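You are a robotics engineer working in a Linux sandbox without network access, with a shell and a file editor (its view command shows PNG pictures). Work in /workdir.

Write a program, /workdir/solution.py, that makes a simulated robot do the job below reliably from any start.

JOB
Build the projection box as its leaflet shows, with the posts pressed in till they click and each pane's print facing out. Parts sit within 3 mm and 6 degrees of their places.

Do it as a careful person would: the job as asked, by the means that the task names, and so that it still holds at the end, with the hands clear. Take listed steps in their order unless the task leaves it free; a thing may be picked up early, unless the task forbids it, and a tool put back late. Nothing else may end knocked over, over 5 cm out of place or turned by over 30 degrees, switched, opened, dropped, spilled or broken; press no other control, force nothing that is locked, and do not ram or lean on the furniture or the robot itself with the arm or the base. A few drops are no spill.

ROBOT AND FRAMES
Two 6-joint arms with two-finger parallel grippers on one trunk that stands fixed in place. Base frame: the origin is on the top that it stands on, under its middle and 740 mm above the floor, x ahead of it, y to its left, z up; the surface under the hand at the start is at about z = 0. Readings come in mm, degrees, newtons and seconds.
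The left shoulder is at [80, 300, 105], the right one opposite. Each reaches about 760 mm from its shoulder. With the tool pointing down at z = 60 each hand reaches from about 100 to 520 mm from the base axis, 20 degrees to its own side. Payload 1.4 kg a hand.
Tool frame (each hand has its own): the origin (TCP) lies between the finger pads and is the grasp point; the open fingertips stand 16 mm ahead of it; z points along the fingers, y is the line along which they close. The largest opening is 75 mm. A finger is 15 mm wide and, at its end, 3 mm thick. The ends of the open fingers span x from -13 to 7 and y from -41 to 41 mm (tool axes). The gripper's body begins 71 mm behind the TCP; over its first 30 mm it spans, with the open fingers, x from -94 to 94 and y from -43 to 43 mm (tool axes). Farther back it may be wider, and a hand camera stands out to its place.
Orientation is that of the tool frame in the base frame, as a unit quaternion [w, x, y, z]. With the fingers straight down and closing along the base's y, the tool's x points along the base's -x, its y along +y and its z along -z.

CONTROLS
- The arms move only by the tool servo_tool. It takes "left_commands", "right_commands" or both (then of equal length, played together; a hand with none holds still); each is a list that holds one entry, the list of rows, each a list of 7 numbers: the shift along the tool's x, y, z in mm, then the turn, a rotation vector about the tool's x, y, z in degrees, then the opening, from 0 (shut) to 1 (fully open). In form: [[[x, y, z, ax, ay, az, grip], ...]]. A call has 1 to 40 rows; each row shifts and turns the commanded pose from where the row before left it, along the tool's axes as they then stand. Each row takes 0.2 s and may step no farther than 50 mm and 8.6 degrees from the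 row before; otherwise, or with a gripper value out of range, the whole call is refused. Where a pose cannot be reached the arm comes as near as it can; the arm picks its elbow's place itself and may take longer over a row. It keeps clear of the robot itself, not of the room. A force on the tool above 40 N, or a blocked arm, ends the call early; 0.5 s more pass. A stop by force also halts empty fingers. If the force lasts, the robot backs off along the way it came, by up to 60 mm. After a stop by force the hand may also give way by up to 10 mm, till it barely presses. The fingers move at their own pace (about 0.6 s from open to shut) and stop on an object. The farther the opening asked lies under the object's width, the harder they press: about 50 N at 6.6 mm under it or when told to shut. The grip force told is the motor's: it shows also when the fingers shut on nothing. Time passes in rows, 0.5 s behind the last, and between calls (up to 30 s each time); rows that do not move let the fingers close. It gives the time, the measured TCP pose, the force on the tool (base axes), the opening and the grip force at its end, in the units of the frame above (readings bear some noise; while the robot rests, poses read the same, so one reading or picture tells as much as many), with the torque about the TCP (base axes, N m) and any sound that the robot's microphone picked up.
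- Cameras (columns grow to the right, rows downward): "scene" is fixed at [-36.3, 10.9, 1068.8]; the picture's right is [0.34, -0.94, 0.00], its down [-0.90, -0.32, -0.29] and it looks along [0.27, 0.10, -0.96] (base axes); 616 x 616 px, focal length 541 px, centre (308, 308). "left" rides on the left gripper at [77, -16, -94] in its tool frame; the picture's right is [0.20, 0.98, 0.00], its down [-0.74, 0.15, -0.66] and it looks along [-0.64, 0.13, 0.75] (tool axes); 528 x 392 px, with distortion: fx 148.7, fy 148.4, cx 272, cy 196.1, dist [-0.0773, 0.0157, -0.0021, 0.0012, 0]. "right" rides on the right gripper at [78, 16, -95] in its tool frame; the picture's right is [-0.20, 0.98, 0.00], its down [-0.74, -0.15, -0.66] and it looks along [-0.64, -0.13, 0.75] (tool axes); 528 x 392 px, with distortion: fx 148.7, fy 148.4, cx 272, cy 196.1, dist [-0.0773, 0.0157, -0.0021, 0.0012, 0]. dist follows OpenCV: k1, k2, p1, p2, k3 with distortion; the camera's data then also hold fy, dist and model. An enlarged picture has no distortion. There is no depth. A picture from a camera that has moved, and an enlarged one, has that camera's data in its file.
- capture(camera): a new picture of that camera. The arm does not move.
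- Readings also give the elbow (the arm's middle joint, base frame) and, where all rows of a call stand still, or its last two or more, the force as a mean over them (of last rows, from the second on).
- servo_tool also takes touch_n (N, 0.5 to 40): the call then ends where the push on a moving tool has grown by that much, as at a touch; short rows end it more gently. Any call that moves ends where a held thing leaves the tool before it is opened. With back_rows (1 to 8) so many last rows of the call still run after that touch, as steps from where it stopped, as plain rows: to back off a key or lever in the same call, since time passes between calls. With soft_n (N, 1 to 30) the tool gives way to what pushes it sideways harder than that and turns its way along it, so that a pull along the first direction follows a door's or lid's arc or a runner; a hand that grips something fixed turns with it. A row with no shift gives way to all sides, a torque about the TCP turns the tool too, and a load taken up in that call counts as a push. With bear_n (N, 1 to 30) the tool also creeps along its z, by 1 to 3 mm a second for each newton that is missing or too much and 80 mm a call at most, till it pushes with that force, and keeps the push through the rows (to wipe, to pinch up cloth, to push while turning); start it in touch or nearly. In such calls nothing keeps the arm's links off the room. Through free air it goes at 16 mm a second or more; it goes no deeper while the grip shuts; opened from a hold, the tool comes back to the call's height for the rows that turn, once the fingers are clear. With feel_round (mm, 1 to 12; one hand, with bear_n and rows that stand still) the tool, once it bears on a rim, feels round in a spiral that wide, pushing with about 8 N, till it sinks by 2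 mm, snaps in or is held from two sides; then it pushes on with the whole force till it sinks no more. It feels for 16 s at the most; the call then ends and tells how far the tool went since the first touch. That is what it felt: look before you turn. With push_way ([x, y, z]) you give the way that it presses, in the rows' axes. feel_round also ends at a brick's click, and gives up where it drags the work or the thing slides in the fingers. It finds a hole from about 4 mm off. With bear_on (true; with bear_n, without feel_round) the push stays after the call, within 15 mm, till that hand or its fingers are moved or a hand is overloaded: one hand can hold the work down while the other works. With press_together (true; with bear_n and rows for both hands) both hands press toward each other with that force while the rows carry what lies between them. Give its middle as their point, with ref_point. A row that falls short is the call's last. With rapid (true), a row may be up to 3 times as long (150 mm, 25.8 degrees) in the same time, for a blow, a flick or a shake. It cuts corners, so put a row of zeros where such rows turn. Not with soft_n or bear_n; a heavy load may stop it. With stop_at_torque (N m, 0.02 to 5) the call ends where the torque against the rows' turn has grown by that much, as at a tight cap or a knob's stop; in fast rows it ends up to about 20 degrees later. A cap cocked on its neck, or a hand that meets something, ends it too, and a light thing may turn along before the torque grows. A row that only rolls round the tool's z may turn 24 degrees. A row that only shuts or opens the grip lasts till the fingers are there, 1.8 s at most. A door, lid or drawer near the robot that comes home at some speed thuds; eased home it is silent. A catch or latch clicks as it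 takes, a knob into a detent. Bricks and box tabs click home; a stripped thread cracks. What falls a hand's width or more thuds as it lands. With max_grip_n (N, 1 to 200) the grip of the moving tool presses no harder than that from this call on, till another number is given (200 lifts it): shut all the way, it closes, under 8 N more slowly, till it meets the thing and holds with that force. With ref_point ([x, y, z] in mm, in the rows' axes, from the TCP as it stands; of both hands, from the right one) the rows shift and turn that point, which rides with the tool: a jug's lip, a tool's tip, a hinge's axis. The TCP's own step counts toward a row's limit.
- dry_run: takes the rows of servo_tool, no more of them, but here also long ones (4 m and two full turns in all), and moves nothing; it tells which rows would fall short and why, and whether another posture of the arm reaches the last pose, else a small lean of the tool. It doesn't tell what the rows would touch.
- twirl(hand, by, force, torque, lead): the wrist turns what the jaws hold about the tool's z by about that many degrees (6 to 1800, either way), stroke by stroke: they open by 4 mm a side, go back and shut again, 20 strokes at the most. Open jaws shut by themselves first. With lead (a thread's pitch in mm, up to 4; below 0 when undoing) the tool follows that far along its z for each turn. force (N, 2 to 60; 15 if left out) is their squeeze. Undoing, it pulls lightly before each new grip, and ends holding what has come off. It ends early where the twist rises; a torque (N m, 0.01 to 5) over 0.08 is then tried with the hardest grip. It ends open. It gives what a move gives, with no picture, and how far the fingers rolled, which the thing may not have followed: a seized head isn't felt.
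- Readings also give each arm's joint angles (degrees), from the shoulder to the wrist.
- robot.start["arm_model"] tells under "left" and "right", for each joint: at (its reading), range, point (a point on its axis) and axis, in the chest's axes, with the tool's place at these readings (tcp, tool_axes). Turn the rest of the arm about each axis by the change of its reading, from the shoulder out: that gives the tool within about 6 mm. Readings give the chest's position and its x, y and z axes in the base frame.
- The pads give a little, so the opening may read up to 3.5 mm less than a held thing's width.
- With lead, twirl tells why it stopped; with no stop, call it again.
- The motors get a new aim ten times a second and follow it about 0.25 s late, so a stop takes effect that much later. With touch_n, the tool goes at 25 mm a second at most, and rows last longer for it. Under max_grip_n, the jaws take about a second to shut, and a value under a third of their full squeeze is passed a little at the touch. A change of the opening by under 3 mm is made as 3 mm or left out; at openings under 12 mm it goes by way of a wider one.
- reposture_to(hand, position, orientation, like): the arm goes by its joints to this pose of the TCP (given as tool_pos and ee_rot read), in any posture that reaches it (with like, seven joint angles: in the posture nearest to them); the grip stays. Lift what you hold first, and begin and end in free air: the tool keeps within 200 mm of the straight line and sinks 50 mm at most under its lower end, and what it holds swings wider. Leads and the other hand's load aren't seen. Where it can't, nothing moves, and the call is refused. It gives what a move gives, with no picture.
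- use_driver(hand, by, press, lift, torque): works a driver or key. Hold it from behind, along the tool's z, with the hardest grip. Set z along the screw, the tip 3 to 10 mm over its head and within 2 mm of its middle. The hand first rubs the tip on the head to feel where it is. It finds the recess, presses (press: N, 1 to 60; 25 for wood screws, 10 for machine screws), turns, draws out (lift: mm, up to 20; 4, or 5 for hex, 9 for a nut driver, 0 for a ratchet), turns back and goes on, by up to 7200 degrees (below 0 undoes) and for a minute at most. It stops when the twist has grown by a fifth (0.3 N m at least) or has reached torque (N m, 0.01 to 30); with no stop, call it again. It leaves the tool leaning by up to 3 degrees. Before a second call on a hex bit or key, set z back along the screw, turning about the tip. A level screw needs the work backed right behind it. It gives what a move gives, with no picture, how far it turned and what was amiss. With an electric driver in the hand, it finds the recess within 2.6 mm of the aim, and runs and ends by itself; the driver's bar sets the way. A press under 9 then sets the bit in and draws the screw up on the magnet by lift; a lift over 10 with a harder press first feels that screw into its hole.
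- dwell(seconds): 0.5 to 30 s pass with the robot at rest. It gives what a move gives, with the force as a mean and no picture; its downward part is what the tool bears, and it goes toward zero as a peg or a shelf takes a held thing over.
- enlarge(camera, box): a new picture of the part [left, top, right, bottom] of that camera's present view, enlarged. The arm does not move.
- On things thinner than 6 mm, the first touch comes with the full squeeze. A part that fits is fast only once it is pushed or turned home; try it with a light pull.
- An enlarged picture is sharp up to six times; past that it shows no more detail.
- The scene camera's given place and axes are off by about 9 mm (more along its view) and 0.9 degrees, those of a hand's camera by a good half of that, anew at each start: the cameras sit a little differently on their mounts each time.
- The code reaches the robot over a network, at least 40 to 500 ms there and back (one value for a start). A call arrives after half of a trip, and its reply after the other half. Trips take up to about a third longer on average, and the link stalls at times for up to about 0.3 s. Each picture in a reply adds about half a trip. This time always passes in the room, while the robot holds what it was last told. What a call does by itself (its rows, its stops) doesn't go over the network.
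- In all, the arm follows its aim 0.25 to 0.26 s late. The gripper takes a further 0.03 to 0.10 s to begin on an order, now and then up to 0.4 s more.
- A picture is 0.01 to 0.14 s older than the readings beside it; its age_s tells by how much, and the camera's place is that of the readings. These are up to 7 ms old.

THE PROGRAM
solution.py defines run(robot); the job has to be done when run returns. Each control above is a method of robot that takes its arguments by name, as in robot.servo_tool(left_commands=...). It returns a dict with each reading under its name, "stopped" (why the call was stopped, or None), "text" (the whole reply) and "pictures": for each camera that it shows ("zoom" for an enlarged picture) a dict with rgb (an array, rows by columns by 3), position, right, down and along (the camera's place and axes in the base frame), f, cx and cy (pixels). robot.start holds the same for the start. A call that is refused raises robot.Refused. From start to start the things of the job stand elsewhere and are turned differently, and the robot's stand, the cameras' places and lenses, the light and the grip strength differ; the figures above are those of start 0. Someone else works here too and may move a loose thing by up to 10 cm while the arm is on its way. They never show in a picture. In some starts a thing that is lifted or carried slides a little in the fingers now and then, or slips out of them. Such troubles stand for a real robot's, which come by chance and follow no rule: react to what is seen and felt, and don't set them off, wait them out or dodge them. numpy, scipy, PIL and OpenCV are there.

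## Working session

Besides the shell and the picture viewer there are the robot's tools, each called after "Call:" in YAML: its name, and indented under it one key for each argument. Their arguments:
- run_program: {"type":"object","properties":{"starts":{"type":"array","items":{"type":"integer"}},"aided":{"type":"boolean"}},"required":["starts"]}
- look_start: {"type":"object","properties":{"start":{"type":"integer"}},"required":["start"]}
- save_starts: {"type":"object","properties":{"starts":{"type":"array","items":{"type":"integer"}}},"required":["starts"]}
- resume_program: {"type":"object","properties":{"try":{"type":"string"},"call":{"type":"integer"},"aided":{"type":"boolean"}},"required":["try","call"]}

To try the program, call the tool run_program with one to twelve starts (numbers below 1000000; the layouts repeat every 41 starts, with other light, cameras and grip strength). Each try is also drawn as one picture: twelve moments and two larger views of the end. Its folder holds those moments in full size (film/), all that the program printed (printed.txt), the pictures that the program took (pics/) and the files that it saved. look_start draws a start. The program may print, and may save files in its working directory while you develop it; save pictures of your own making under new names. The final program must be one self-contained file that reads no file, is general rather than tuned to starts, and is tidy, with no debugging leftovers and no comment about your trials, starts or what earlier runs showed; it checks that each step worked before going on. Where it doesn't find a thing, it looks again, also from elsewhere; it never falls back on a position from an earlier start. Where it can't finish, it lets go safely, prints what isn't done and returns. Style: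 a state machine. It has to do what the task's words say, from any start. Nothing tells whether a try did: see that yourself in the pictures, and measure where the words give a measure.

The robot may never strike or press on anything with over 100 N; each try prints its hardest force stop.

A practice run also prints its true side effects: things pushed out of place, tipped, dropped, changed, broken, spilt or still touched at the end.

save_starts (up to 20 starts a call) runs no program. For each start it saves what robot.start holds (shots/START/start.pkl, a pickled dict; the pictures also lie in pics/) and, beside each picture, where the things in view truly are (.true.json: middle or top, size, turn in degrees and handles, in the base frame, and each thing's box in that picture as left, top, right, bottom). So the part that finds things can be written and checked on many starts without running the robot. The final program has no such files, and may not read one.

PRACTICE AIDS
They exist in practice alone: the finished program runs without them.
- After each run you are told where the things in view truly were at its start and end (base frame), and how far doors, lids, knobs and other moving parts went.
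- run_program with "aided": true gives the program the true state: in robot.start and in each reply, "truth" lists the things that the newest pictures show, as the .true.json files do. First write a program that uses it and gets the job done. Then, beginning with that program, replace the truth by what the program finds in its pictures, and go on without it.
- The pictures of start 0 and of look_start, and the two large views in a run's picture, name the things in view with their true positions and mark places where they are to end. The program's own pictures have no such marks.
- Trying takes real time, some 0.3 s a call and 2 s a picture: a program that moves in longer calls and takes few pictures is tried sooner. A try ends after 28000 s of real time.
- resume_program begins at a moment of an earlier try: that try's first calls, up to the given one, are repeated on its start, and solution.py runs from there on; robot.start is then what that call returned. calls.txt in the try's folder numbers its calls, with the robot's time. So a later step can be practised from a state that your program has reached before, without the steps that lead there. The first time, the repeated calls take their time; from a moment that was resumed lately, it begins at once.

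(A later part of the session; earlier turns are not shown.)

```bash
cd /workdir; cat src/a_geometry.py src/b_vision.py
```

```text
import itertools

import cv2
import numpy as np
from scipy.optimize import least_squares
from scipy.spatial.transform import Rotation

# ----------------------------------------------------------------------------- rigid motions
# Poses are 4 x 4 matrices in mm; a twist is a shift (mm) and a rotation vector (degrees).

EX, EY, EZ = np.eye(3)
DEG = np.pi / 180
DOWN = np.diag([-1.0, 1.0, -1.0])


def rot(v):
    return Rotation.from_rotvec(np.asarray(v, float) * DEG).as_matrix()


def rotvec(R):
    return Rotation.from_matrix(R).as_rotvec() / DEG


def about(axis, angle):
    """Rotation (or stack of rotations) about the coordinate axis 0, 1 or 2."""
    angle = np.asarray(angle, float) * DEG
    i, j = (axis + 1) % 3, (axis + 2) % 3
    R = np.zeros(angle.shape + (3, 3))
    R[..., axis, axis] = 1
    R[..., i, i] = R[..., j, j] = np.cos(angle)
    R[..., j, i] = np.sin(angle)
    R[..., i, j] = -np.sin(angle)
    return R


def pose(p=(0, 0, 0), R=np.eye(3)):
    p, R = np.asarray(p, float), np.asarray(R, float)
    T = np.zeros(np.broadcast_shapes(p.shape[:-1], R.shape[:-2]) + (4, 4))
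    T[..., :3, :3], T[..., :3, 3], T[..., 3, 3] = R, p, 1
    return T


def flat(x, y, z, yaw):
    return pose((x, y, z), about(2, yaw))


def inv(T):
    R = np.swapaxes(T[..., :3, :3], -1, -2)
    return pose(-(R @ T[..., :3, 3:])[..., 0], R)


def apply(T, X):
    return np.asarray(X, float) @ np.swapaxes(T[..., :3, :3], -1, -2) + (T[..., None, :3, 3] if T.ndim > 2 else T[:3, 3])


def step(twist):
    twist = np.asarray(twist, float)
    return pose(twist[..., :3], rot(twist[..., 3:]))


def twist(T):
    return np.concatenate([T[..., :3, 3], rotvec(T[..., :3, :3])], -1)


def offset(A, B):
    """Shift and turn from A to B, in the axes that both are given in."""
    return np.r_[B[:3, 3] - A[:3, 3], rotvec(B[:3, :3] @ A[:3, :3].T)]


def moved(T, shift=(0, 0, 0), turn=(0, 0, 0)):
    return pose(T[..., :3, 3] + shift, rot(turn) @ T[..., :3, :3])


def raised(T, height):
    return moved(T, (0, 0, height))


def between(A, B, n):
    """n poses on the straight way from A to B, B included."""
    d = offset(A, B) * (np.arange(1, n + 1) / n)[:, None]
    return pose(A[:3, 3] + d[:, :3], rot(d[:, 3:]) @ A[:3, :3])


def adjoint(T):
    """Carries a small twist in T's own frame over to the frame that T is given in."""
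    R, A = T[:3, :3], np.zeros((6, 6))
    A[:3, :3] = A[3:, 3:] = R
    A[:3, 3:] = np.cross(T[:3, 3], R.T).T * DEG
    return A


def spread(*sigmas):
    """Covariance of a twist from six standard deviations, or from one for shifts and one for turns."""
    return np.diag(np.square(np.repeat(sigmas, 6 // len(sigmas)).astype(float)))


def carry(cov, T):
    A = adjoint(T)
    return A @ cov @ A.T


def fuse(A, cov_a, B, cov_b):
    """Two estimates of a pose made one."""
    gain = cov_a @ np.linalg.inv(cov_a + cov_b)
    return A @ step(gain @ twist(inv(A) @ B)), cov_a - gain @ cov_a


def wrap(angle, period=360):
    return (angle + period / 2) % period - period / 2


def yaw_of(T):
    return np.arctan2(T[1, 0] - T[0, 1], T[0, 0] + T[1, 1]) / DEG


def tilt_of(T):
    return np.arccos(np.clip(T[2, 2], -1, 1)) / DEG


def norm(v):
    return np.linalg.norm(v, axis=-1)


def unit(v):
    return v / np.maximum(norm(v), 1e-9)[..., None]


class Boxes:
    """A set of oriented boxes."""

    def __init__(self, frames=(), halves=()):
        self.frames = np.array(frames, float).reshape(-1, 4, 4)
        self.halves = np.array(halves, float).reshape(-1, 3)

    @staticmethod
    def spanning(*corners):
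        lo, hi = np.array(corners, float).reshape(-1, 2, 3).transpose(1, 0, 2)
        return Boxes(pose((lo + hi) / 2), abs(hi - lo) / 2)

    def __add__(self, other):
        return Boxes(np.r_[self.frames, other.frames], np.r_[self.halves, other.halves])

    def at(self, T):
        return Boxes(T @ self.frames, self.halves)

    def grown(self, margin):
        return Boxes(self.frames, np.maximum(self.halves + margin, 0.01))

    def corners(self):
        signs = np.array(list(itertools.product((-1, 1), repeat=3)))
        return apply(self.frames, signs * self.halves[:, None]).reshape(-1, 3)

    def skin(self, pitch):
        """Points on the boxes' faces, at most pitch apart."""
        points = []
        for frame, half in zip(self.frames, self.halves):
            axes = [np.linspace(-h, h, int(np.ceil(2 * h / pitch)) + 1) for h in half]
            grid = np.stack(np.meshgrid(*axes), -1).reshape(-1, 3)
            points.append(apply(frame, grid[(abs(grid) > half - 1e-6).any(1)]))
        return np.concatenate(points)

    def distance(self, X):
        """Signed distance of each point to the nearest box."""
        X = np.asarray(X, np.float32)
        best = np.full(X.shape[:-1], 999, np.float32)
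        for frame, half in zip(self.frames.astype(np.float32), self.halves.astype(np.float32)):
            d = abs((X - frame[:3, 3]) @ frame[:3, :3]) - half
            out = np.maximum(d, 0)
            outside = np.sqrt(out[..., 0] ** 2 + out[..., 1] ** 2 + out[..., 2] ** 2)
            inside = np.minimum(np.maximum(np.maximum(d[..., 0], d[..., 1]), d[..., 2]), 0)
            best = np.minimum(best, outside + inside)
        return best

    def hit(self, eye, X, near, far):
        """Which of the rays from the eye through X meet a box between these fractions of the way."""
        if not len(self.frames):
            return np.zeros(len(X), bool)
        back = inv(self.frames)
        origin = apply(back, eye[None])
        ray = apply(back, X) - origin
        ray[abs(ray) < 1e-9] = 1e-9
        a, b = (-self.halves[:, None] - origin) / ray, (self.halves[:, None] - origin) / ray
        enter, leave = np.minimum(a, b).max(-1), np.maximum(a, b).min(-1)
        return (np.maximum(enter, near) < np.minimum(leave, far)).any(0)


# ----------------------------------------------------------------------------- pictures and edge models

# An edge's kind: weights on log red, green and blue that come out near 1 for "inside less outside".
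DARK, BRIGHT, ORANGE, GREEN, BLUE, YELLOW, PALE_GREEN, PALE_BLUE, PALE_YELLOW, CREASE, STROKE = range(11)
GREY = np.ones(3) / 3
EDGE_WEIGHTS = np.array([-GREY / 0.25, GREY / 0.15, [3.3, -2.0, -1.3], [-3.3, 4.0, -0.7], [-3.3, 0, 3.3], [1.7, 1.7, -3.4],
                         [-6, 9, -3], [-8, 0, 8], [3.5, 3.5, -7], GREY / 0.10, GREY / 0.15], np.float32)
GAMMA = 1.5
RANDOM = np.random.default_rng(0)


class Picture:
    """A picture without lens distortion."""

    def __init__(self, data):
        self.f = np.array([data["f"], data.get("fy", data["f"])], float)
        self.centre = np.array([data["cx"], data["cy"]]) - 0.5
        self.rgb = np.ascontiguousarray(data["rgb"])
        if data.get("dist") is not None:
            K = np.array([[self.f[0], 0, self.centre[0]], [0, self.f[1], self.centre[1]], [0, 0, 1]])
            self.rgb = cv2.undistort(self.rgb, K, np.array(data["dist"], float))
        self.size = np.array(self.rgb.shape[1::-1])
        self.blurred = {}

    def log(self, sigma):
        if sigma not in self.blurred:
            self.blurred[sigma] = np.log(cv2.GaussianBlur(self.rgb.astype(np.float32), (0, 0), sigma) + 18)
        return self.blurred[sigma]

    def tint(self, kind):
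        """How much each pixel has of a colour, from 0 to 1."""
        r, g, b = np.moveaxis(self.log(0.8), -1, 0)
        grey, yellow = (r + g + b) / 3, np.minimum(r, g) - b
        return np.clip({ORANGE: (r - g - 0.25) / 0.3, BLUE: (b - np.maximum(r, g) - 0.16) / 0.25,
                        GREEN: (g - np.maximum(r, b) - 0.12) / 0.25, YELLOW: (yellow - 0.45) / 0.4,
                        PALE_YELLOW: (yellow - 0.1 - 2 * np.maximum(r - g - 0.1, 0)) / 0.2,
                        DARK: (np.percentile(grey, 65) - grey - 0.55) / 0.5,
                        BRIGHT: (grey - np.median(grey) + 0.1 - 2 * np.maximum(b - r - 0.1, 0)) / 0.3}[kind], 0, 1)

    def uncovered(self, boxes):
        """1 where a pixel's ray passes all these boxes of the camera's frame, else 0."""
        mask = np.ones(self.rgb.shape[:2], np.uint8)
        for corners in boxes.corners().reshape(-1, 8, 3):
            if corners[:, 2].min() > 1:
                cv2.fillConvexPoly(mask, cv2.convexHull(np.clip(self.project(corners), -9999, 9999).astype(np.int32)), 0)
        return mask

    def project(self, X):
        return self.centre + self.f * X[..., :2] / np.maximum(X[..., 2:], 1)

    def rays(self, uv):
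        uv = np.asarray(uv, float)
        return unit(np.concatenate([(uv - self.centre) / self.f, np.ones(uv.shape[:-1] + (1,))], -1))

    def holds(self, uv, margin):
        return ((uv > margin) & (uv < self.size - 1 - margin)).all(-1)

    def read(self, uv, sigma):
        grid = uv.astype(np.float32).reshape(-1, uv.shape[-2], 2)
        return cv2.remap(self.log(sigma), grid, None, cv2.INTER_LINEAR, borderMode=cv2.BORDER_REPLICATE).reshape(uv.shape[:-1] + (3,))


class Model:
    """The edges by which a thing is recognised, as points a millimetre apart, and the solids that hide them.
    Tinted sheets hide only the edges of other things."""

    def __init__(self):
        self.rows = np.zeros((0, 17))
        self.opaque, self.tinted = Boxes(), Boxes()
        self.rounds = []

    @staticmethod
    def _rows(P, tangent, inward, faces, kind, crease):
        return np.column_stack([P] + [np.broadcast_to(v, P.shape) for v in (tangent, inward, *faces)]
                               + [np.full(len(P), kind), np.full(len(P), crease)])

    @staticmethod
    def _line(a, b, inward, faces, kind, crease):
        a, b = np.array(a, float), np.array(b, float)
        n = max(int(norm(b - a)), 2)
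        return Model._rows(a + (np.arange(1, n) / n)[:, None] * (b - a), unit(b - a), inward, faces, kind, crease)

    def line(self, a, b, inward, kind, face=(0, 0, 0)):
        """A mark on a face; one without a face shows from both sides."""
        self.rows = np.r_[self.rows, self._line(a, b, inward, (face, face), kind, kind)]

    def outline(self, corners, kind, face=(0, 0, 0), trim=0.0):
        corners = np.array(corners, float)
        for a, b in zip(corners, np.roll(corners, -1, 0)):
            along = unit(b - a)
            inward = corners.mean(0) - a
            self.line(a + trim * along, b - trim * along, unit(inward - inward @ along * along), kind, face)

    def rectangle(self, x, y, z, kind, face=(0, 0, 0), trim=0.0):
        self.outline([(x[0], y[0], z), (x[1], y[0], z), (x[1], y[1], z), (x[0], y[1], z)], kind, face, trim)

    def circle(self, centre, radius, kind, face=(0, 0, 0), wall=0, crease=None):
        """A circle round z; with a wall, the rim of a cylinder; a negative wall puts the inside outside."""
        angle = np.linspace(0, 2 * np.pi, int(2 * np.pi * radius), endpoint=False)
        out = np.column_stack([np.cos(angle), np.sin(angle), 0 * angle])
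        inward = -out - face if wall > 0 else out if wall < 0 else -out
        rows = self._rows(centre + radius * out, np.cross(EZ, out), inward, (face, out if wall > 0 else face),
                          kind, kind if crease is None else crease)
        self.rows = np.r_[self.rows, rows]

    def edge(self, a, b, faces, kind, crease=CREASE):
        """A solid's edge between two faces: of that kind against the background, a crease where both faces show."""
        self.rows = np.r_[self.rows, self._line(a, b, -np.add(*faces), faces, kind, crease)]

    def box(self, lo, hi, kind, crease=CREASE, skip=lambda a, b: False, opaque=True):
        ends = np.array([lo, hi], float)
        for axis, i, j in itertools.product(range(3), (0, 1), (0, 1)):
            u, v = (axis + 1) % 3, (axis + 2) % 3
            a, b = ends.copy()
            a[u] = b[u] = ends[i, u]
            a[v] = b[v] = ends[j, v]
            if not skip(a, b):
                self.edge(a, b, ((2 * i - 1) * np.eye(3)[u], (2 * j - 1) * np.eye(3)[v]), kind, crease)
        if opaque:
            self.opaque += Boxes.spanning(lo, hi)

    def cylinder(self, x, y, z, radius, kind):
        """The wall of a cylinder along z."""
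        self.rounds.append((np.array([x, y, 0.0]), z, radius, kind))
        half = (radius * np.cos(np.pi / 8), radius * np.sin(np.pi / 8), (z[1] - z[0]) / 2)
        self.opaque += Boxes([flat(x, y, np.mean(z), a) for a in (0, 45, 90, 135)], [half] * 4)

    def join(self, other, T):
        """Adds another model that stands upright at T."""
        turned = (other.rows[:, 3:15].reshape(-1, 4, 3) @ T[:3, :3].T).reshape(-1, 12)
        self.rows = np.r_[self.rows, np.column_stack([apply(T, other.rows[:, :3]), turned, other.rows[:, 15:]])]
        self.rounds += [(apply(T, centre), *rest) for centre, *rest in other.rounds]
        self.opaque += other.screen(T)

    def screen(self, T):
        return (self.opaque + self.tinted).at(T)

    def visible(self, eye, blockers=None):
        """Points, tangents, inward directions and kinds of the edges that show from the eye."""
        rows = [self.rows]
        for centre, z, radius, kind in self.rounds:
            away = (eye - centre) * (1, 1, 0)
            if norm(away) > 1.05 * radius:
                for side in (-1, 1):
                    out = about(2, side * np.arccos(radius / norm(away)) / DEG) @ unit(away)
                    foot = centre + radius * out
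                    rows.append(self._line(foot + z[0] * EZ, foot + z[1] * EZ, -out, (unit(away), -unit(away)), kind, CREASE))
        rows = np.concatenate(rows)
        sight = unit(eye - rows[:, :3])
        facing = np.column_stack([(rows[:, k:k + 3] * sight).sum(1) for k in (9, 12)])
        marks = (rows[:, 9:12] == rows[:, 12:15]).all(1)
        kinds = np.where(facing.min(1) > 0, rows[:, 16], rows[:, 15]).astype(int)
        keep = ((facing.max(1) > np.where(kinds == STROKE, 0.25, 0.03)) | ~rows[:, 9:15].any(1)) & (kinds >= 0)
        rows, kinds, marks = rows[keep], kinds[keep], marks[keep]
        P, solid = rows[:, :3], self.opaque.grown(-0.15)
        beyond = P - 0.6 * unit(rows[:, 6:9])
        kinds[~marks & (solid + (blockers or Boxes())).hit(eye, beyond, 1.0, 9.0) & (kinds != DARK)] = CREASE
        keep = ~solid.hit(eye, P, 0.0, 1 - 0.8 / norm(eye))
        if blockers is not None:
            keep &= ~blockers.hit(eye, P, 0.0, 1 - 2.0 / norm(eye))
        return P[keep], rows[keep, 3:6], rows[keep, 6:9], kinds[keep]


def in_view(model, picture, X, blockers):
    """The share of a model's edges toward the camera that are neither hidden nor outside the picture."""
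    eye = inv(X)[:3, 3]
    shown = picture.holds(picture.project(apply(X, model.visible(eye, blockers.at(inv(X)))[0])), 3)
    return shown.sum() / max(len(model.visible(eye)[0]), 1)


class Edges:
    """A model's visible edges in one picture, thinned to a given spacing in pixels."""

    def __init__(self, visible, picture, X, spacing, margin=3):
        P, tangent, inward, kinds = visible
        centre = apply(X, P)
        uv = picture.project(centre)
        along = picture.project(apply(X, P + tangent)) - uv
        inside = picture.holds(uv, margin) & (centre[:, 2] > 15)
        count = np.floor(np.cumsum(np.minimum(norm(along), spacing) * inside) / spacing)
        keep = np.diff(count, prepend=0) > 0
        normal = unit(along[keep] @ np.array([[0, 1], [-1, 0]]))
        toward = picture.project(apply(X, P[keep] + inward[keep])) - uv[keep]
        self.normal = normal * np.where((normal * toward).sum(1) < 0, -1, 1)[:, None]
        self.P, self.uv, self.kinds, self.picture = P[keep], uv[keep], kinds[keep], picture

    def strengths(self, X, sigma):
        """How strongly the blurred picture shows each edge, for a stack of poses."""
        uv = self.picture.project(apply(X, self.P))
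        gap = self.normal * (1.0 + sigma)
        jump = ((self.picture.read(uv + gap, sigma) - self.picture.read(uv - gap, sigma)) * EDGE_WEIGHTS[self.kinds]).sum(-1)
        jump = np.where(self.kinds == CREASE, 0.5 * abs(jump), jump) * (self.kinds != STROKE)
        return np.tanh(jump) * self.picture.holds(uv, 0)

    def peaks(self, reach):
        """Offsets along the normal and strengths of the three best edges in the picture near each point."""
        s = np.arange(-reach - 3, reach + 3.1, 0.5)
        side = self.normal @ np.array([[0, 1], [-1, 0]])
        line = self.uv[:, None] + s[:, None] * self.normal[:, None]
        colour = sum(self.picture.read(line + k * side[:, None], 0.7) for k in (-1.5, 0, 1.5)) / 3
        level = (colour * EDGE_WEIGHTS[self.kinds][:, None]).sum(-1)
        jump = level[:, 7:-3] - level[:, 3:-7]
        jump = np.where((self.kinds == CREASE)[:, None], abs(jump), jump)
        dip = np.minimum(level[:, 10:], level[:, :-10]) * 0.5 + (level[:, 10:] + level[:, :-10]) * 0.25 - level[:, 5:-5]
        response = np.where((self.kinds == STROKE)[:, None], dip, jump)
        a, b, c = response[:, :-2], response[:, 1:-1], response[:, 2:]
        height = np.where((b > a) & (b >= c) & (b > 0.25), b, 0)
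        best = np.argsort(-np.tanh(height) * (1 - 0.5 * abs(s[6:-6]) / reach), 1)[:, :3]
        strengths = np.tanh(np.take_along_axis(height, best, 1))
        # The exact place comes from plain brightness, since the logarithm shifts an edge toward its darker side.
        rows, near = np.arange(len(best))[:, None, None], best[..., None] + np.arange(2, 11)
        light = np.exp(GAMMA * colour)
        rise = light[rows, near + 2] - light[rows, near - 2]
        slope = (rise * rise[:, :, 4:5]).sum(-1)
        slope = np.where((self.kinds == STROKE)[:, None, None], np.pad(response, ((0, 0), (5, 5)))[rows, near], slope)
        k = 2 + slope[..., 2:7].argmax(-1)[..., None]
        a, b, c = (np.take_along_axis(slope, k + d, -1)[..., 0] for d in (-1, 0, 1))
        return s[best + 2 + k[..., 0]] + 0.25 * np.clip((c - a) / np.maximum(2 * b - a - c, 1e-6), -1, 1), strengths

    def errors(self, X):
        """How far each point has moved along its normal at pose X, and how that changes with a twist."""
        C = apply(X, self.P)
        n = self.normal * self.picture.f
        slope = np.column_stack([n, -(n * C[:, :2]).sum(1) / C[:, 2]]) / C[:, 2:] @ X[:3, :3]
        moved_by = ((self.picture.project(C) - self.uv) * self.normal).sum(1)
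        return moved_by, np.column_stack([slope, np.cross(self.P, slope) * DEG])


class Fit:
    """A pose in the camera's frame, its covariance, the number of edge points in view and the share of them found."""

    def __init__(self, X, cov, count, share, doubt):
        self.X, self.cov, self.count, self.share, self.doubt = X, cov, count, share, doubt
        self.score = share * min(count / 60, 1) ** 0.5 - 0.004 * doubt
        self.evidence = count * (2 * share - 1)

    def error(self):
        """The covariance with what the edges' residuals do not tell: above all, distance is less sure."""
        ray = np.r_[inv(self.X)[:3, 3], 0, 0, 0]
        return 3 * self.cov + spread(0.2, 0.25) + np.outer(ray, ray) * 0.007 ** 2


def refine(model, pictures, X, prior, cov, blockers, reaches):
    """Pulls the model's edges onto the pictures' edges."""
    pull = np.linalg.inv(cov)
    information, count, share = pull, 0, 0.0
    for reach in reaches:
        visible = model.visible(inv(X)[:3, 3], blockers and blockers.at(inv(X)))
        sets = [e for e in (Edges(visible, p, X, 4.0 if reach < 5 else 6.0) for p in pictures) if len(e.P)]
        if not sets:
            return Fit(X, cov, 0, 0.0, 0.0)
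        places, strengths = (np.concatenate(v) for v in zip(*(e.peaks(reach) for e in sets)))
        for sigma in np.maximum(reach * np.array([0.55, 0.4, 0.3, 0.25]), 0.7):
            moved_by, J = (np.concatenate(v) for v in zip(*(e.errors(X) for e in sets)))
            gaps = places - moved_by[:, None]
            votes = strengths ** 2 * np.exp(-0.5 * (gaps / sigma) ** 2)
            total = votes.sum(1)
            gap = (votes * gaps).sum(1) / np.maximum(total, 1e-9)
            weight = total / (total + 0.15) / max(1.2, 0.6 * sigma) ** 2
            information = pull + J.T @ (J * weight[:, None])
            X = X @ step(np.linalg.solve(information, J.T @ (weight * gap) - pull @ twist(inv(prior) @ X)))
        count, share = len(gap), float(((abs(gaps) < 1.3) & (strengths > 0.3)).any(1).mean())
    away = twist(inv(prior) @ X)
    return Fit(X, np.linalg.inv(information), count, share, away @ pull @ away)


def search(model, picture, prior, cov, blockers, keep, tries):
    """The few most promising poses round a prior, by sampling ever closer round the best so far."""
    edges = Edges(model.visible(inv(prior)[:3, 3], blockers and blockers.at(inv(prior))), picture, prior, 4.0, -40)
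    if len(edges.P) < 8:
        return []
    pick = np.linspace(0, len(edges.P) - 1, min(len(edges.P), 110)).astype(int)
    edges.P, edges.uv, edges.normal, edges.kinds = edges.P[pick], edges.uv[pick], edges.normal[pick], edges.kinds[pick]
    root = np.linalg.cholesky(cov)
    J = edges.errors(prior)[1] @ root
    effects, axes = np.linalg.eigh(J.T @ J / len(J))
    effects = np.sqrt(np.maximum(effects, 1e-9))
    if effects[-1] < 1.5:
        return [(1.0, prior)]
    seeds, scale = np.zeros((1, 6)), np.full(6, 1.2)
    for sigma in [s for s in (9, 5, 3) if s < 0.5 * effects[-1]] + [1.5]:
        z = np.r_[seeds, seeds[RANDOM.integers(len(seeds), size=tries)] + (RANDOM.normal(size=(tries, 6)) * scale) @ axes.T]
        scores = edges.strengths(prior @ step(z @ root.T), sigma).mean(1) - 0.004 * (z ** 2).sum(1)
        order = np.argsort(-scores)[:tries // 25]
        seeds, scores, scale = z[order], scores[order], np.minimum(0.6 * sigma / effects, 0.6)
    chosen = []
    for k, seed in enumerate(seeds):
        if len(chosen) < keep and all(norm((seed - seeds[c]) @ axes * effects) > 3 for c in chosen):
            chosen.append(k)
    return [(scores[k], prior @ step(root @ seeds[k])) for k in chosen]


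def fit(model, pictures, priors, cov, blockers=None, keep=4, tries=1200):
    """The best fit near any of the priors; the first picture is the widest. All poses are in the camera's frame."""
    def rough(X, prior):
        return refine(model, pictures[:1], X, prior, cov, blockers, (7, 4, 2.5)), prior

    starts = [(score, X, prior) for prior in priors for score, X in search(model, pictures[0], prior, cov, blockers, keep, tries)]
    starts = sorted(starts, key=lambda s: -s[0])[:keep + len(priors) // 3]
    fits = [rough(X, prior) for _, X, prior in starts + [(0.0, priors[0], priors[0])] * (len(priors) == 1 or not starts)]
    best, prior = max(fits, key=lambda r: r[0].score)
    if best.share < 0.93:
        fits += [rough(X, prior) for _, X in search(model, pictures[0], best.X, cov / 4, blockers, keep, tries)]
        best, prior = max(fits, key=lambda r: r[0].score)
    if len(pictures) == 1:
        return refine(model, pictures, best.X, prior, cov, blockers, (2.5,))
    others = [prior] + [X for _, X in search(model, pictures[1], prior, cov, blockers, 2, tries)]
    fits = [refine(model, pictures, X, prior, cov, blockers, (5, 3, 2.5) if X is best.X else (9, 5, 3, 2.5)) for X in [best.X] + others]
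    return max(fits, key=lambda f: f.score)
```

```bash
cd /workdir; cat src/c_kinematics.py src/d_arm.py src/e_space.py
```

```text
# ----------------------------------------------------------------------------- the arms' kinematics

SIDES = {"left": 1, "right": -1}
LIMITS = np.array([[-148, 173], [-88, 118], [2, 175], [-88, 88], [2, 178], [-118, 118]], float)
UPPER_ARM, FOREARM, WRIST, HAND = np.array([[0, 0, 264], [245, 0, 60], [0, 0, -74], [44, 0, 166.3]])
SHOULDER = 20 * EX


def foot_of(side):
    return np.array([60.0, 300.0 * side, 105.0])


def chain(side, q, stretch=np.zeros(4)):
    """The tool's pose and the places of shoulder, elbow, wrist and the wrist's centre, for (a stack of) joint angles."""
    def link(R, v, more=0.0):
        return (R @ v) * (1 + np.asarray(more)[..., None] / norm(v))

    q = np.moveaxis(np.asarray(q, float), -1, 0)
    stretch = np.moveaxis(stretch, -1, 0)
    R1 = about(2, -side * q[0])
    R4 = R1 @ about(1, q[1] + q[2] + q[3] - 180)
    R = R4 @ about(0, side * (q[4] - 90)) @ about(2, side * q[5]) @ DOWN
    shoulder = foot_of(side) + link(R1, SHOULDER)
    elbow = shoulder + link(R1 @ about(1, q[1]), UPPER_ARM, stretch[0])
    wrist = elbow + link(R1 @ about(1, q[1] + q[2] - 90), FOREARM, stretch[1])
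    centre = wrist + link(R4, WRIST, stretch[2])
    return pose(centre + link(R, HAND, stretch[3]), R), np.stack([shoulder, elbow, wrist, centre], -2)


def forward(side, q):
    return chain(side, q)[0]


def inverse(side, T):
    """Joint angles with the elbow up for (a stack of) tool poses; NaN where out of reach."""
    R = T[..., :3, :3]
    centre = T[..., :3, 3] - R @ HAND - foot_of(side)
    swing = np.arctan2(centre[..., 1], centre[..., 0]) / DEG
    M = about(2, -swing) @ R @ DOWN
    sway = np.arcsin(np.clip(-M[..., 1, 2], -1, 1)) / DEG
    pitch = np.arctan2(M[..., 0, 2], M[..., 2, 2])
    roll = np.arctan2(M[..., 1, 0], M[..., 1, 1]) / DEG
    x = norm(centre[..., :2]) - SHOULDER[0] - WRIST[2] * np.sin(pitch)
    z = centre[..., 2] - WRIST[2] * np.cos(pitch)
    a, b = norm(UPPER_ARM), norm(FOREARM)
    cosine = (x * x + z * z - a * a - b * b) / (2 * a * b)
    bend = np.arccos(np.where(abs(cosine) <= 1, cosine, np.nan))
    lean = (np.arctan2(x, z) - np.arctan2(b * np.sin(bend), a + b * cosine)) / DEG
    elbow = (bend + np.arctan2(FOREARM[2], FOREARM[0])) / DEG
    return np.stack([-side * swing, lean, elbow, wrap(pitch / DEG - lean - elbow + 180), 90 + side * sway, side * roll], -1)


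def room(q):
    """Degrees to the nearest joint limit."""
    return np.nan_to_num(np.minimum(q - LIMITS[:, 0], LIMITS[:, 1] - q).min(-1), nan=-999)


def jacobian(side, q):
    """The tool's twist, in its own frame, per degree of each joint."""
    return twist(inv(forward(side, q)) @ forward(side, q + 0.01 * np.eye(6))).T / 0.01


def gravity(side, q):
    """The torques (N m) that the arm's own weight puts on its joints, roughly."""
    T, points = chain(side, q)
    shoulder, elbow, wrist, centre = np.moveaxis(points, -2, 0)
    masses = [((shoulder + elbow) / 2, 1.3), ((elbow + wrist) / 2, 1.0), ((wrist + centre) / 2, 0.4),
              (centre + T[..., :3, :3] @ (10, 0, 60), 0.9)]
    across = about(2, -side * q[..., 0])[..., 1]
    axes = [(shoulder, across, 0), (elbow, across, 1), (wrist, across, 2),
            (centre, side * np.cross(across, unit(wrist - centre)), 3), (centre, -side * T[..., :3, 2], 3)]
    torques = [sum((np.cross(c - p, -0.00981 * m * EZ) * axis).sum(-1) for c, m in masses[k:]) for p, axis, k in axes]
    return np.stack([0 * torques[0]] + torques, -1)


class Calibration:
    """Learns from sightings of the base where the hands and their cameras truly are for given readings."""

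    # Per arm: joint zeros, sag per N m, backlash, gear error, the foot's pose, the camera's mount, link lengths.
    MEAN = np.r_[np.zeros(6), 0, 0.08, 0.08, 0.35, 0.5, 0.3, -0.17, -0.06, -0.02, -0.03, -0.06, -0.07, np.zeros(22)]
    SIGMA = np.r_[2.5, 1.5, 1.5, 3.5, 2.5, 4.0, 0.01, 0.06, 0.12, 0.15, 0.4, 0.6, np.full(6, 0.05), np.full(6, 0.3),
                  2, 2, 2, 0.4, 0.8, 0.5, 4, 4, 8, 0.4, 0.4, 0.4, 1.5, 1.5, 1.0, 1.0]
    N = len(MEAN)

    def __init__(self, mounts):
        self.mounts = mounts
        self.forget()

    def forget(self):
        self.values = {side: self.MEAN.copy() for side in self.mounts}
        self.covs = {side: np.diag(self.SIGMA ** 2) for side in self.mounts}
        self.sightings = []
        self.places = []

    def tool(self, side, q, push=0.0, values=None):
        """The true tool pose for readings q; push is the way in which each motor last drove."""
        v = self.values[side] if values is None else values
        q = np.asarray(q, float)
        true = q + v[..., :6] + v[..., 6:12] * gravity(side, q) + v[..., 12:18] * push \
            + v[..., 18:24] * (q - (0, 0, 90, 45, 90, 0)) / 60
        foot = pose(foot_of(side))
        return foot @ step(v[..., 24:30]) @ inv(foot) @ chain(side, true, v[..., 36:])[0]

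    def mount(self, side, values=None):
        return self.mounts[side] @ step((self.values[side] if values is None else values)[..., 30:36])

    def readings(self, side, T, push=0.0, rounds=3):
        """The readings at which the tool is truly at T."""
        wanted = inverse(side, T)
        q = wanted - self.values[side][:6]
        for _ in range(rounds):
            good = np.isfinite(q).all(-1, keepdims=True)
            q = np.where(good, q + wanted - inverse(side, self.tool(side, np.where(good, q, 90.0), push)), np.nan)
        return q

    def _cameras(self, side, q, push):
        """The camera's poses, and their twists per parameter."""
        values = self.values[side] + np.r_[np.zeros((1, self.N)), np.diag(self.SIGMA) * 1e-3]
        C = self.tool(side, q[:, None], push[:, None], values) @ self.mount(side, values)
        J = twist((inv(C[:, :1]) @ C[:, 1:]).reshape(-1, 4, 4)).reshape(len(q), self.N, 6)
        return C[:, 0], np.swapaxes(J, 1, 2) / (self.SIGMA * 1e-3)

    def doubt(self, side, q):
        """Covariance of the camera's pose, in its own frame."""
        J = self._cameras(side, q[None], np.zeros((1, 6)))[1][0]
        return J @ self.covs[side] @ J.T + carry(spread(0.8, 0.25), inv(self.mounts[side]))

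    def new_place(self, B):
        """The base stands somewhere new from here on."""
        self.places.append(np.array([B[0, 3], B[1, 3], yaw_of(B)]))

    def base(self):
        x, y, yaw = self.places[-1]
        return flat(x, y, 0, yaw)

    def learn(self, side, q, push, found):
        """Adds a fit of the base and solves for both arms and all places of the base together."""
        self.sightings.append((side, q, push, found.X, found.cov, len(self.places) - 1))
        first = {s: k * self.N for k, s in enumerate(self.values)}
        size = 2 * self.N + 3 * len(self.places)
        for _ in range(4):
            H, g = np.eye(size) * 1e-6, np.zeros(size)
            for s, k in first.items():
                own = slice(k, k + self.N)
                H[own, own] += np.diag(self.SIGMA ** -2.0)
                g[own] += (self.MEAN - self.values[s]) / self.SIGMA ** 2
                mine = [m for m in self.sightings if m[0] == s]
                cameras = zip(*self._cameras(s, *(np.array([m[i] for m in mine]) for i in (1, 2)))) if mine else ()
                for (_, _, _, X, cov, place), (C, JC) in zip(mine, cameras):
                    x, y, yaw = self.places[place]
                    B = flat(x, y, 0, yaw)
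                    error = twist(inv(B) @ C @ X)
                    J = np.zeros((6, size))
                    J[:, own] = -adjoint(inv(X)) @ JC
                    column = 2 * self.N + 3 * place
                    J[:3, column:column + 2], J[5, column + 2] = B[:2, :3].T, 1
                    W = np.linalg.inv(cov + carry(spread(0.5, 0.12), inv(self.mounts[s] @ X)))
                    W /= 1 + error @ W @ error / 40 * (len(mine) > 3)
                    H += J.T @ W @ J
                    g += J.T @ W @ error
            cov = np.linalg.inv(H)
            change = cov @ g
            for s, k in first.items():
                self.values[s] = self.values[s] + change[k:k + self.N]
                self.covs[s] = cov[k:k + self.N, k:k + self.N]
            self.places = list(np.array(self.places) + change[2 * self.N:].reshape(-1, 3))
            if abs(change).max() < 0.05:
                break


# ----------------------------------------------------------------------------- driving an arm

FRICTION_LAG = np.array([0.37, 0.85, 0.92, 0.90, 0.70, 0.60])
BREAKAWAY = np.array([0.35, 1.1, 1.05, 0.7, 0.6, 0.55])
STIFFNESS = np.array([80, 80, 80, 10, 10, 10]) * DEG
OPENING, SHUT = 75.0, 1.0


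class Trouble(Exception):
    """A step did not go as it should."""


def camera_pose(data):
    u, _, v = np.linalg.svd(np.array([data["right"], data["down"], data["along"]], float).T)
    return pose(data["position"], u @ v)


def read_pose(reply, name):
    w, x, y, z = reply[name + "_ee_rot"]
    return pose(reply[name + "_tool_pos"], Rotation.from_quat([x, y, z, w]).as_matrix())


def sinking(side, q, point):
    """How far a point of the tool's frame sinks (mm) per degree of each joint."""
    heights = forward(side, q[..., None, :] + np.r_[np.zeros((1, 6)), 0.01 * np.eye(6)])[..., 2, :]
    heights = (heights[..., :3] * point[..., None, :]).sum(-1) + heights[..., 3]
    return (heights[..., :1] - heights[..., 1:]) / 0.01


def pressing(side, q, point, force):
    """The aim at which the soft joints, held at q, push straight down at that point with that force."""
    rates = sinking(side, q, point)
    return q + rates * force / 1000 / DEG / STIFFNESS + np.tanh(rates) * FRICTION_LAG


class Eye:
    """A camera: the fixed one, or as part of an arm that of its hand."""

    def __init__(self, robot, name):
        self.robot, self.name, self.lens = robot, name, robot.start["pictures"][name]
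        self.mounted = camera_pose(self.lens)

    @property
    def camera(self):
        return self.mounted

    def doubt(self):
        return spread(6, 0.5)

    def shoot(self, points=np.zeros((0, 3)), margin=6):
        """A picture of the whole view, or one enlarged round these points of the camera's frame."""
        lens, points = self.lens, points[points[:, 2] > 0.35 * norm(points)]
        if not len(points):
            return Picture(self.robot.capture(camera=self.name)["pictures"][self.name])
        size = np.array(lens["rgb"].shape[1::-1])
        K = np.array([[lens["f"], 0, lens["cx"]], [0, lens.get("fy", lens["f"]), lens["cy"]], [0, 0, 1]], float)
        uv = cv2.projectPoints(points, np.zeros(3), np.zeros(3), K, np.array(lens.get("dist", np.zeros(5)), float))[0][:, 0]
        lo, hi = np.clip(uv.min(0) - margin, 0, size), np.clip(uv.max(0) + margin, 0, size)
        half = size * np.clip(((hi - lo) / size).max(), 1 / 6, 1) / 2
        middle = np.clip((lo + hi) / 2, half, size - half)
        box = [int(round(v)) for v in np.r_[middle - half, middle + half]]
        return Picture(self.robot.enlarge(camera=self.name, box=box)["pictures"]["zoom"])


class Arm(Eye):
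    """One arm, driven joint by joint. q is what its motors read, aim what they were last told."""

    def __init__(self, robot, name, calibration):
        super().__init__(robot, name)
        self.side, self.calibration = SIDES[name], calibration
        self.opening, self.push, self.breakaway = OPENING, np.zeros(6), np.tile(BREAKAWAY, (2, 1))
        self.load = self.hold = self.grasp = None
        self.clicked = False
        self.read(robot.start)
        self.aim = self.q.copy()

    def read(self, reply):
        """Takes the readings; the tool's pose refines the joint angles, which are rounded."""
        self.reply = reply
        q = np.array(reply[self.name + "_joint angles"], float)[[0, 1, 3, 4, 5, 6]]
        weight = np.repeat([20.0, 25.0], 3)
        A = np.r_[jacobian(self.side, q) * weight[:, None], np.eye(6) * 30]
        b = np.r_[twist(inv(forward(self.side, q)) @ read_pose(reply, self.name)) * weight, np.zeros(6)]
        self.q = q + np.linalg.lstsq(A, b, rcond=None)[0]
        self.width = reply[self.name + "_width"]
        self.clicked |= any(sound in reply["text"] for sound in ("snap", "click"))
        self.force = np.array(reply.get(self.name + "_mean force", reply[self.name + "_ft_force"]), float)

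    @property
    def tool(self):
        return self.calibration.tool(self.side, self.q, self.push)

    @property
    def mount(self):
        return self.calibration.mount(self.side)

    @property
    def camera(self):
        return self.tool @ self.mount

    def doubt(self):
        return self.calibration.doubt(self.side, self.q)

    def readings(self, T, push=0.0):
        return self.calibration.readings(self.side, T, push)

    def rows(self, aims):
        rows, here = [], forward(self.side, self.aim)
        for goal in forward(self.side, np.array(aims)):
            d = offset(here, goal)
            for there in between(here, goal, int(max(norm(d[:3]) / 48, norm(d[3:]) / 8.3)) + 1):
                rows.append([float(v) for v in twist(inv(here) @ there)] + [float(self.opening / OPENING)])
                here = there
        return rows

    def drive(self, aims, **options):
        """Sends the motors through these aims, 0.2 s each."""
        if not np.isfinite(aims).all():
            raise Trouble("a pose is out of reach")
        aims = np.clip(aims, LIMITS[:, 0] + 0.3, LIMITS[:, 1] - 0.3)
        rows = self.rows(aims)
        for k in range(0, len(rows), 40):
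            self.read(self.robot.servo_tool(**{self.name + "_commands": [rows[k:k + 40]]}, **options))
            reason = self.reply["stopped"] or (self.name + " hand out of reach" in self.reply["text"] and "a pose was not reached")
            if reason:
                self.aim = self.q.copy()
                self.anchor()
                raise Trouble(reason)
        self.aim = aims[-1]
        self.push = np.where(abs(self.aim - self.q) > 0.2, np.sign(self.aim - self.q), self.push)
        if self.load and self.width < SHUT:
            raise Trouble("the " + self.load.name + " has left the fingers")

    def anchor(self):
        """Makes the present pose the commanded one, which drifts in long moves and is unknown after a stop."""
        q, T = self.q, forward(self.side, self.q)
        x, y, z, w = Rotation.from_matrix(T[:3, :3]).as_quat().tolist()
        try:
            self.read(self.robot.reposture_to(hand=self.name, position=T[:3, 3].tolist(), orientation=[w, x, y, z],
                                              like=self.reply[self.name + "_joint angles"]))
            self.aim = q
        except self.robot.Refused:
            pass

    def follow(self, path, relax=True, **options):
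        """Leads each joint along a path by its friction's lag. Relaxed at the end, the arm does not creep."""
        aims, last = [], self.q
        lead = np.clip(self.aim - self.q, -1.6 * FRICTION_LAG, 1.6 * FRICTION_LAG)
        for q in path:
            way = np.sign(q - last) * (abs(q - last) > 0.15)
            lead = np.where((way != 0) & (way * lead < 0.5 * FRICTION_LAG), way * FRICTION_LAG, lead)
            last = np.where(way != 0, q, last)
            aims.append(q + lead)
        self.drive(aims + aims[-1:] + [path[-1] + 0.1 * lead] * (2 * relax), **options)
        if relax:
            self.push = np.sign(lead)

    def relax(self):
        self.drive([self.q + np.clip(self.aim - self.q, -0.25, 0.25)] * 2)

    def swing(self, corners, speed=1.0):
        """Goes by straight lines of the joints through these postures, slowing down at each."""
        path, last = [], self.q
        for q in np.reshape(corners, (-1, 6)):
            tools = forward(self.side, np.linspace(last, q, 5))[:, :3, 3]
            rows = max(abs(q - last).max() / 6, norm(np.diff(tools, axis=0)).sum() / 35) / speed
            t = np.linspace(0, 1, int(1.25 * rows) + 4)[1:]
            path.extend(last + (q - last) * (0.4 * t + 0.3 * (1 - np.cos(np.pi * t)))[:, None])
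            last = q
        self.follow(path)
        self.anchor()

    def glide(self, T, pace=6.0, relax=True, **options):
        """Moves the true tool straight to T, so many mm a row."""
        here = self.tool
        d = offset(here, T)
        path = self.readings(between(here, T, int(max(norm(d[:3]) / pace, norm(d[3:]) / (0.4 * pace))) + 1))
        self.follow(path, relax, **options)

    def settle(self, T, tolerance=1.5):
        """Takes out what friction has left of the way to T."""
        for _ in range(3):
            if norm(offset(self.tool, T)[:3]) < tolerance:
                break
            error, lag = self.readings(T, self.push) - self.q, self.aim - self.q
            lead = np.where(np.sign(error) * lag > 0.6 * FRICTION_LAG, np.clip(lag, -2, 2), np.sign(error) * 0.7 * FRICTION_LAG)
            self.drive([self.q + np.where(abs(error) > 0.1, lead + 0.8 * error, np.clip(lag, -0.3, 0.3))] * 2)

    def nudge(self, change):
        """Moves some joints by fractions of a degree with a pulse, while friction holds the others."""
        way, size, q = np.sign(change), abs(change), self.q
        brief = (size < 0.5) & (BREAKAWAY < 1)
        gain, entry = np.where(brief, 0.4, 0.85), ((way > 0).astype(int), np.arange(6))
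        pulse, rest = q + way * (self.breakaway[entry] + size / gain), q + change
        self.drive([pulse] + [np.where(brief, rest, pulse)] * 2 + [rest])
        self.breakaway[entry] += np.clip(0.5 * (size - way * (self.q - q)) / gain, -0.3, 0.3) * (way != 0)
        self.push = np.where(way * (self.q - q) > 0.2, way, self.push)

    def lean(self, angle):
        """Turns the shoulder alone, which moves the tool on a known arc."""
        turn = np.eye(6)[1] * np.sign(angle)
        self.drive(self.q + turn * np.r_[np.linspace(1.2, abs(angle) + FRICTION_LAG[1], 4), [abs(angle) + FRICTION_LAG[1]]][:, None])

    def press(self, point, force):
        """Pushes straight down at a point of the tool's frame."""
        aim = pressing(self.side, self.q, point, force)
        self.drive(np.r_[np.linspace(self.aim, aim, 4)[1:], [aim, aim]])

    def fingers(self, opening):
        self.opening = opening
        self.drive([self.q + np.clip(self.aim - self.q, -0.25, 0.25)] * 4)


# ----------------------------------------------------------------------------- room for the arms

LINK_RADII = np.array([45, 42, 42, 42, 42, 45, 38, 38, 38, 38, 38, 45, 45, 48, 36, 38], float)
FINGER_ROWS = (((-10, -3.5, 3), 12, 4), ((-19, -9, 2), 2, 5.5), ((-29, -15, -1), -12, 8), ((-43, -23, -4), -28, 11),
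               ((-82, -57, -32, -8), -52, 16))
TIPS = 18
CLUTTER = 28.0


def hand_spheres(side, width):
    """Spheres (x, y, z, radius) in the tool's frame that cover fingers, gripper and camera; the fingertips come first."""
    fingers = [(x, s * (width / 2 + r), z, r) for xs, z, r in FINGER_ROWS for x in xs for s in (-1, 1)]
    body = [(x, y, -83, 22) for x in (-78, -45, -12) for y in (-26, 0, 26)] + [(-44, 0, z, 35) for z in (-110, -138)]
    camera = [(0, 0, -124, 14), (28, -7 * side, -122, 14), (55, -12 * side, -118, 14), (87, -18 * side, -107, 23)]
    return np.array(fingers + body + camera, float)


def placed(spheres, T):
    centres = apply(T, spheres[:, :3])
    return np.concatenate([centres, np.broadcast_to(spheres[:, 3:], centres.shape[:-1] + (1,))], -1)


def link_spheres(side, q):
    """Spheres that cover the upper arm, the forearm, and the wrist with the motor that stands out from it."""
    shoulder, elbow, wrist, centre = np.moveaxis(chain(side, q)[1], -2, 0)
    forearm = about(2, -side * q[..., 0]) @ about(1, q[..., 1] + q[..., 2] - 90)
    kink, out = elbow + forearm @ (45.0, 0, 60), forearm @ about(1, q[..., 3] - 90) @ EX
    centres = np.stack([shoulder + (elbow - shoulder) * t for t in np.linspace(0, 1, 6)]
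                       + [kink + (wrist - kink) * t for t in np.linspace(0, 1, 6)]
                       + [(wrist + centre) / 2, centre, (wrist + centre) / 2 + 52 * out, centre + 54 * out], -2)
    return np.concatenate([centres, np.broadcast_to(LINK_RADII[:, None], centres.shape[:-1] + (1,))], -1)


def gap_between(a, b):
    """The least gap between two sets of spheres, or between stacks of such sets."""
    A, B = a[..., :3].astype(np.float32), b[..., :3].astype(np.float32)
    squares = (A * A).sum(-1)[..., :, None] + (B * B).sum(-1)[..., None, :] - 2 * A @ np.swapaxes(B, -1, -2)
    return (np.sqrt(np.maximum(squares, 0)) - a[..., :, None, 3].astype(np.float32) - b[..., None, :, 3].astype(np.float32)).min((-1, -2))


def own_gap(links, hand):
    """How far hand and wrist keep from their own arm."""
    return np.minimum(gap_between(np.concatenate([links[..., 11:, :], hand], -2), links[..., :5, :]) - 8,
                      gap_between(hand, links[..., 5:10, :]) + 5)


def cubes(spheres, scale=0.8):
    return Boxes(pose(spheres[:, :3]), scale * spheres[:, 3:] * np.ones(3))


def tightness(value, least, scale):
    return np.where(value > least, 2.0 * np.exp(-(np.maximum(value, least) - least) / scale), np.inf)


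class Space:
    """What one arm, with what it holds, can run into: boxes, the other arm's spheres, the table, low clutter and itself."""

    def __init__(self, side, calibration, boxes, other, width, load=np.zeros((0, 4)), floor=CLUTTER):
        self.side, self.calibration, self.boxes, self.other, self.floor = side, calibration, boxes, other, floor
        self.hand = np.r_[hand_spheres(side, width), load]
        self.bare = len(self.hand) - len(load)

    def clearance(self, q):
        q = np.nan_to_num(q, nan=90.0)
        links, hand = link_spheres(self.side, q), placed(self.hand, self.calibration.tool(self.side, q))
        spheres = np.concatenate([links[..., 3:, :], hand], -2)
        low = hand[..., 2] - hand[..., 3]
        gaps = [(self.boxes.distance(spheres[..., :3]) - spheres[..., 3]).min(-1), own_gap(links, hand),
                low[..., :TIPS].min(-1) - self.floor, low[..., TIPS:self.bare].min(-1) - CLUTTER,
                low[..., self.bare:].min(-1, initial=999) - self.floor, (links[..., 5:, 2] - links[..., 5:, 3]).min(-1) - CLUTTER]
        if len(self.other):
            gaps.append(gap_between(spheres, self.other))
        return np.min(gaps, 0)


class Router:
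    """Finds a way between two postures that keeps a margin, except near its ends."""

    WEIGHTS = np.array([7.0, 7.0, 6.0, 4.5, 3.5, 2.2])

    def __init__(self, space, start, goal, margin=25.0):
        self.space, self.ends, self.margin = space, np.array([start, goal]), margin
        self.slack = np.minimum(space.clearance(self.ends), margin) - 1.5

    def length(self, a, b):
        return norm((b - a) * self.WEIGHTS)

    def free(self, a, b):
        """How far the straight way from a to b is free, as a fraction."""
        t = np.linspace(0, 1, int(self.length(a, b) / 14) + 2)
        q = a + (b - a) * t[:, None]
        need = np.minimum((self.slack + 0.12 * self.length(q[:, None], self.ends)).min(1), self.margin)
        bad = self.space.clearance(q) < need
        return t[max(bad.argmax() - 2, 0)] if bad.any() else 1.0

    def route(self, tries=400):
        start, goal = self.ends
        if self.free(start, goal) == 1:
            return [goal]
        trees = [([start], [-1]), ([goal], [-1])]
        for k in range(tries):
            if k % 3:
                q = self.ends[k % 2] + RANDOM.normal(size=6) * RANDOM.choice((60, 150, 300)) / self.WEIGHTS
            else:
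                q = start + (goal - start) * RANDOM.random() + (0, -20, -20, 0, 0, 0) + RANDOM.normal(size=6) * 100 / self.WEIGHTS
            q = np.clip(q, np.maximum(LIMITS[:, 0] + 4, (-110, -60, 10, -80, 10, -114)), LIMITS[:, 1] - 4)
            for turn, (nodes, parents) in enumerate(trees[::1 if k % 2 else -1]):
                near = int(self.length(np.array(nodes), q).argmin())
                part = self.free(nodes[near], q)
                if part == 0:
                    break
                q = nodes[near] + (q - nodes[near]) * part
                nodes.append(q)
                parents.append(near)
                if turn == 1 and part == 1:
                    return self.shortened(self.branch(*trees[0])[::-1] + self.branch(*trees[1])[1:])[1:]
        return None

    @staticmethod
    def branch(nodes, parents):
        k, path = len(nodes) - 1, []
        while k >= 0:
            path.append(nodes[k])
            k = parents[k]
        return path

    def shortened(self, path):
        for _ in range(25):
            if len(path) > 2:
                i, j = np.sort(RANDOM.choice(len(path) - 1, 2, replace=False))
                a, b = (path[k] + (path[k + 1] - path[k]) * RANDOM.random() for k in (i, j))
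                if self.free(a, b) == 1:
                    path = path[:i + 1] + [a, b] + path[j + 1:]
        short, k = [path[0]], 0
        while k < len(path) - 1:
            k = next((j for j in range(len(path) - 1, k + 1, -1) if self.free(path[k], path[j]) == 1), k + 1)
            short.append(path[k])
        return short
```

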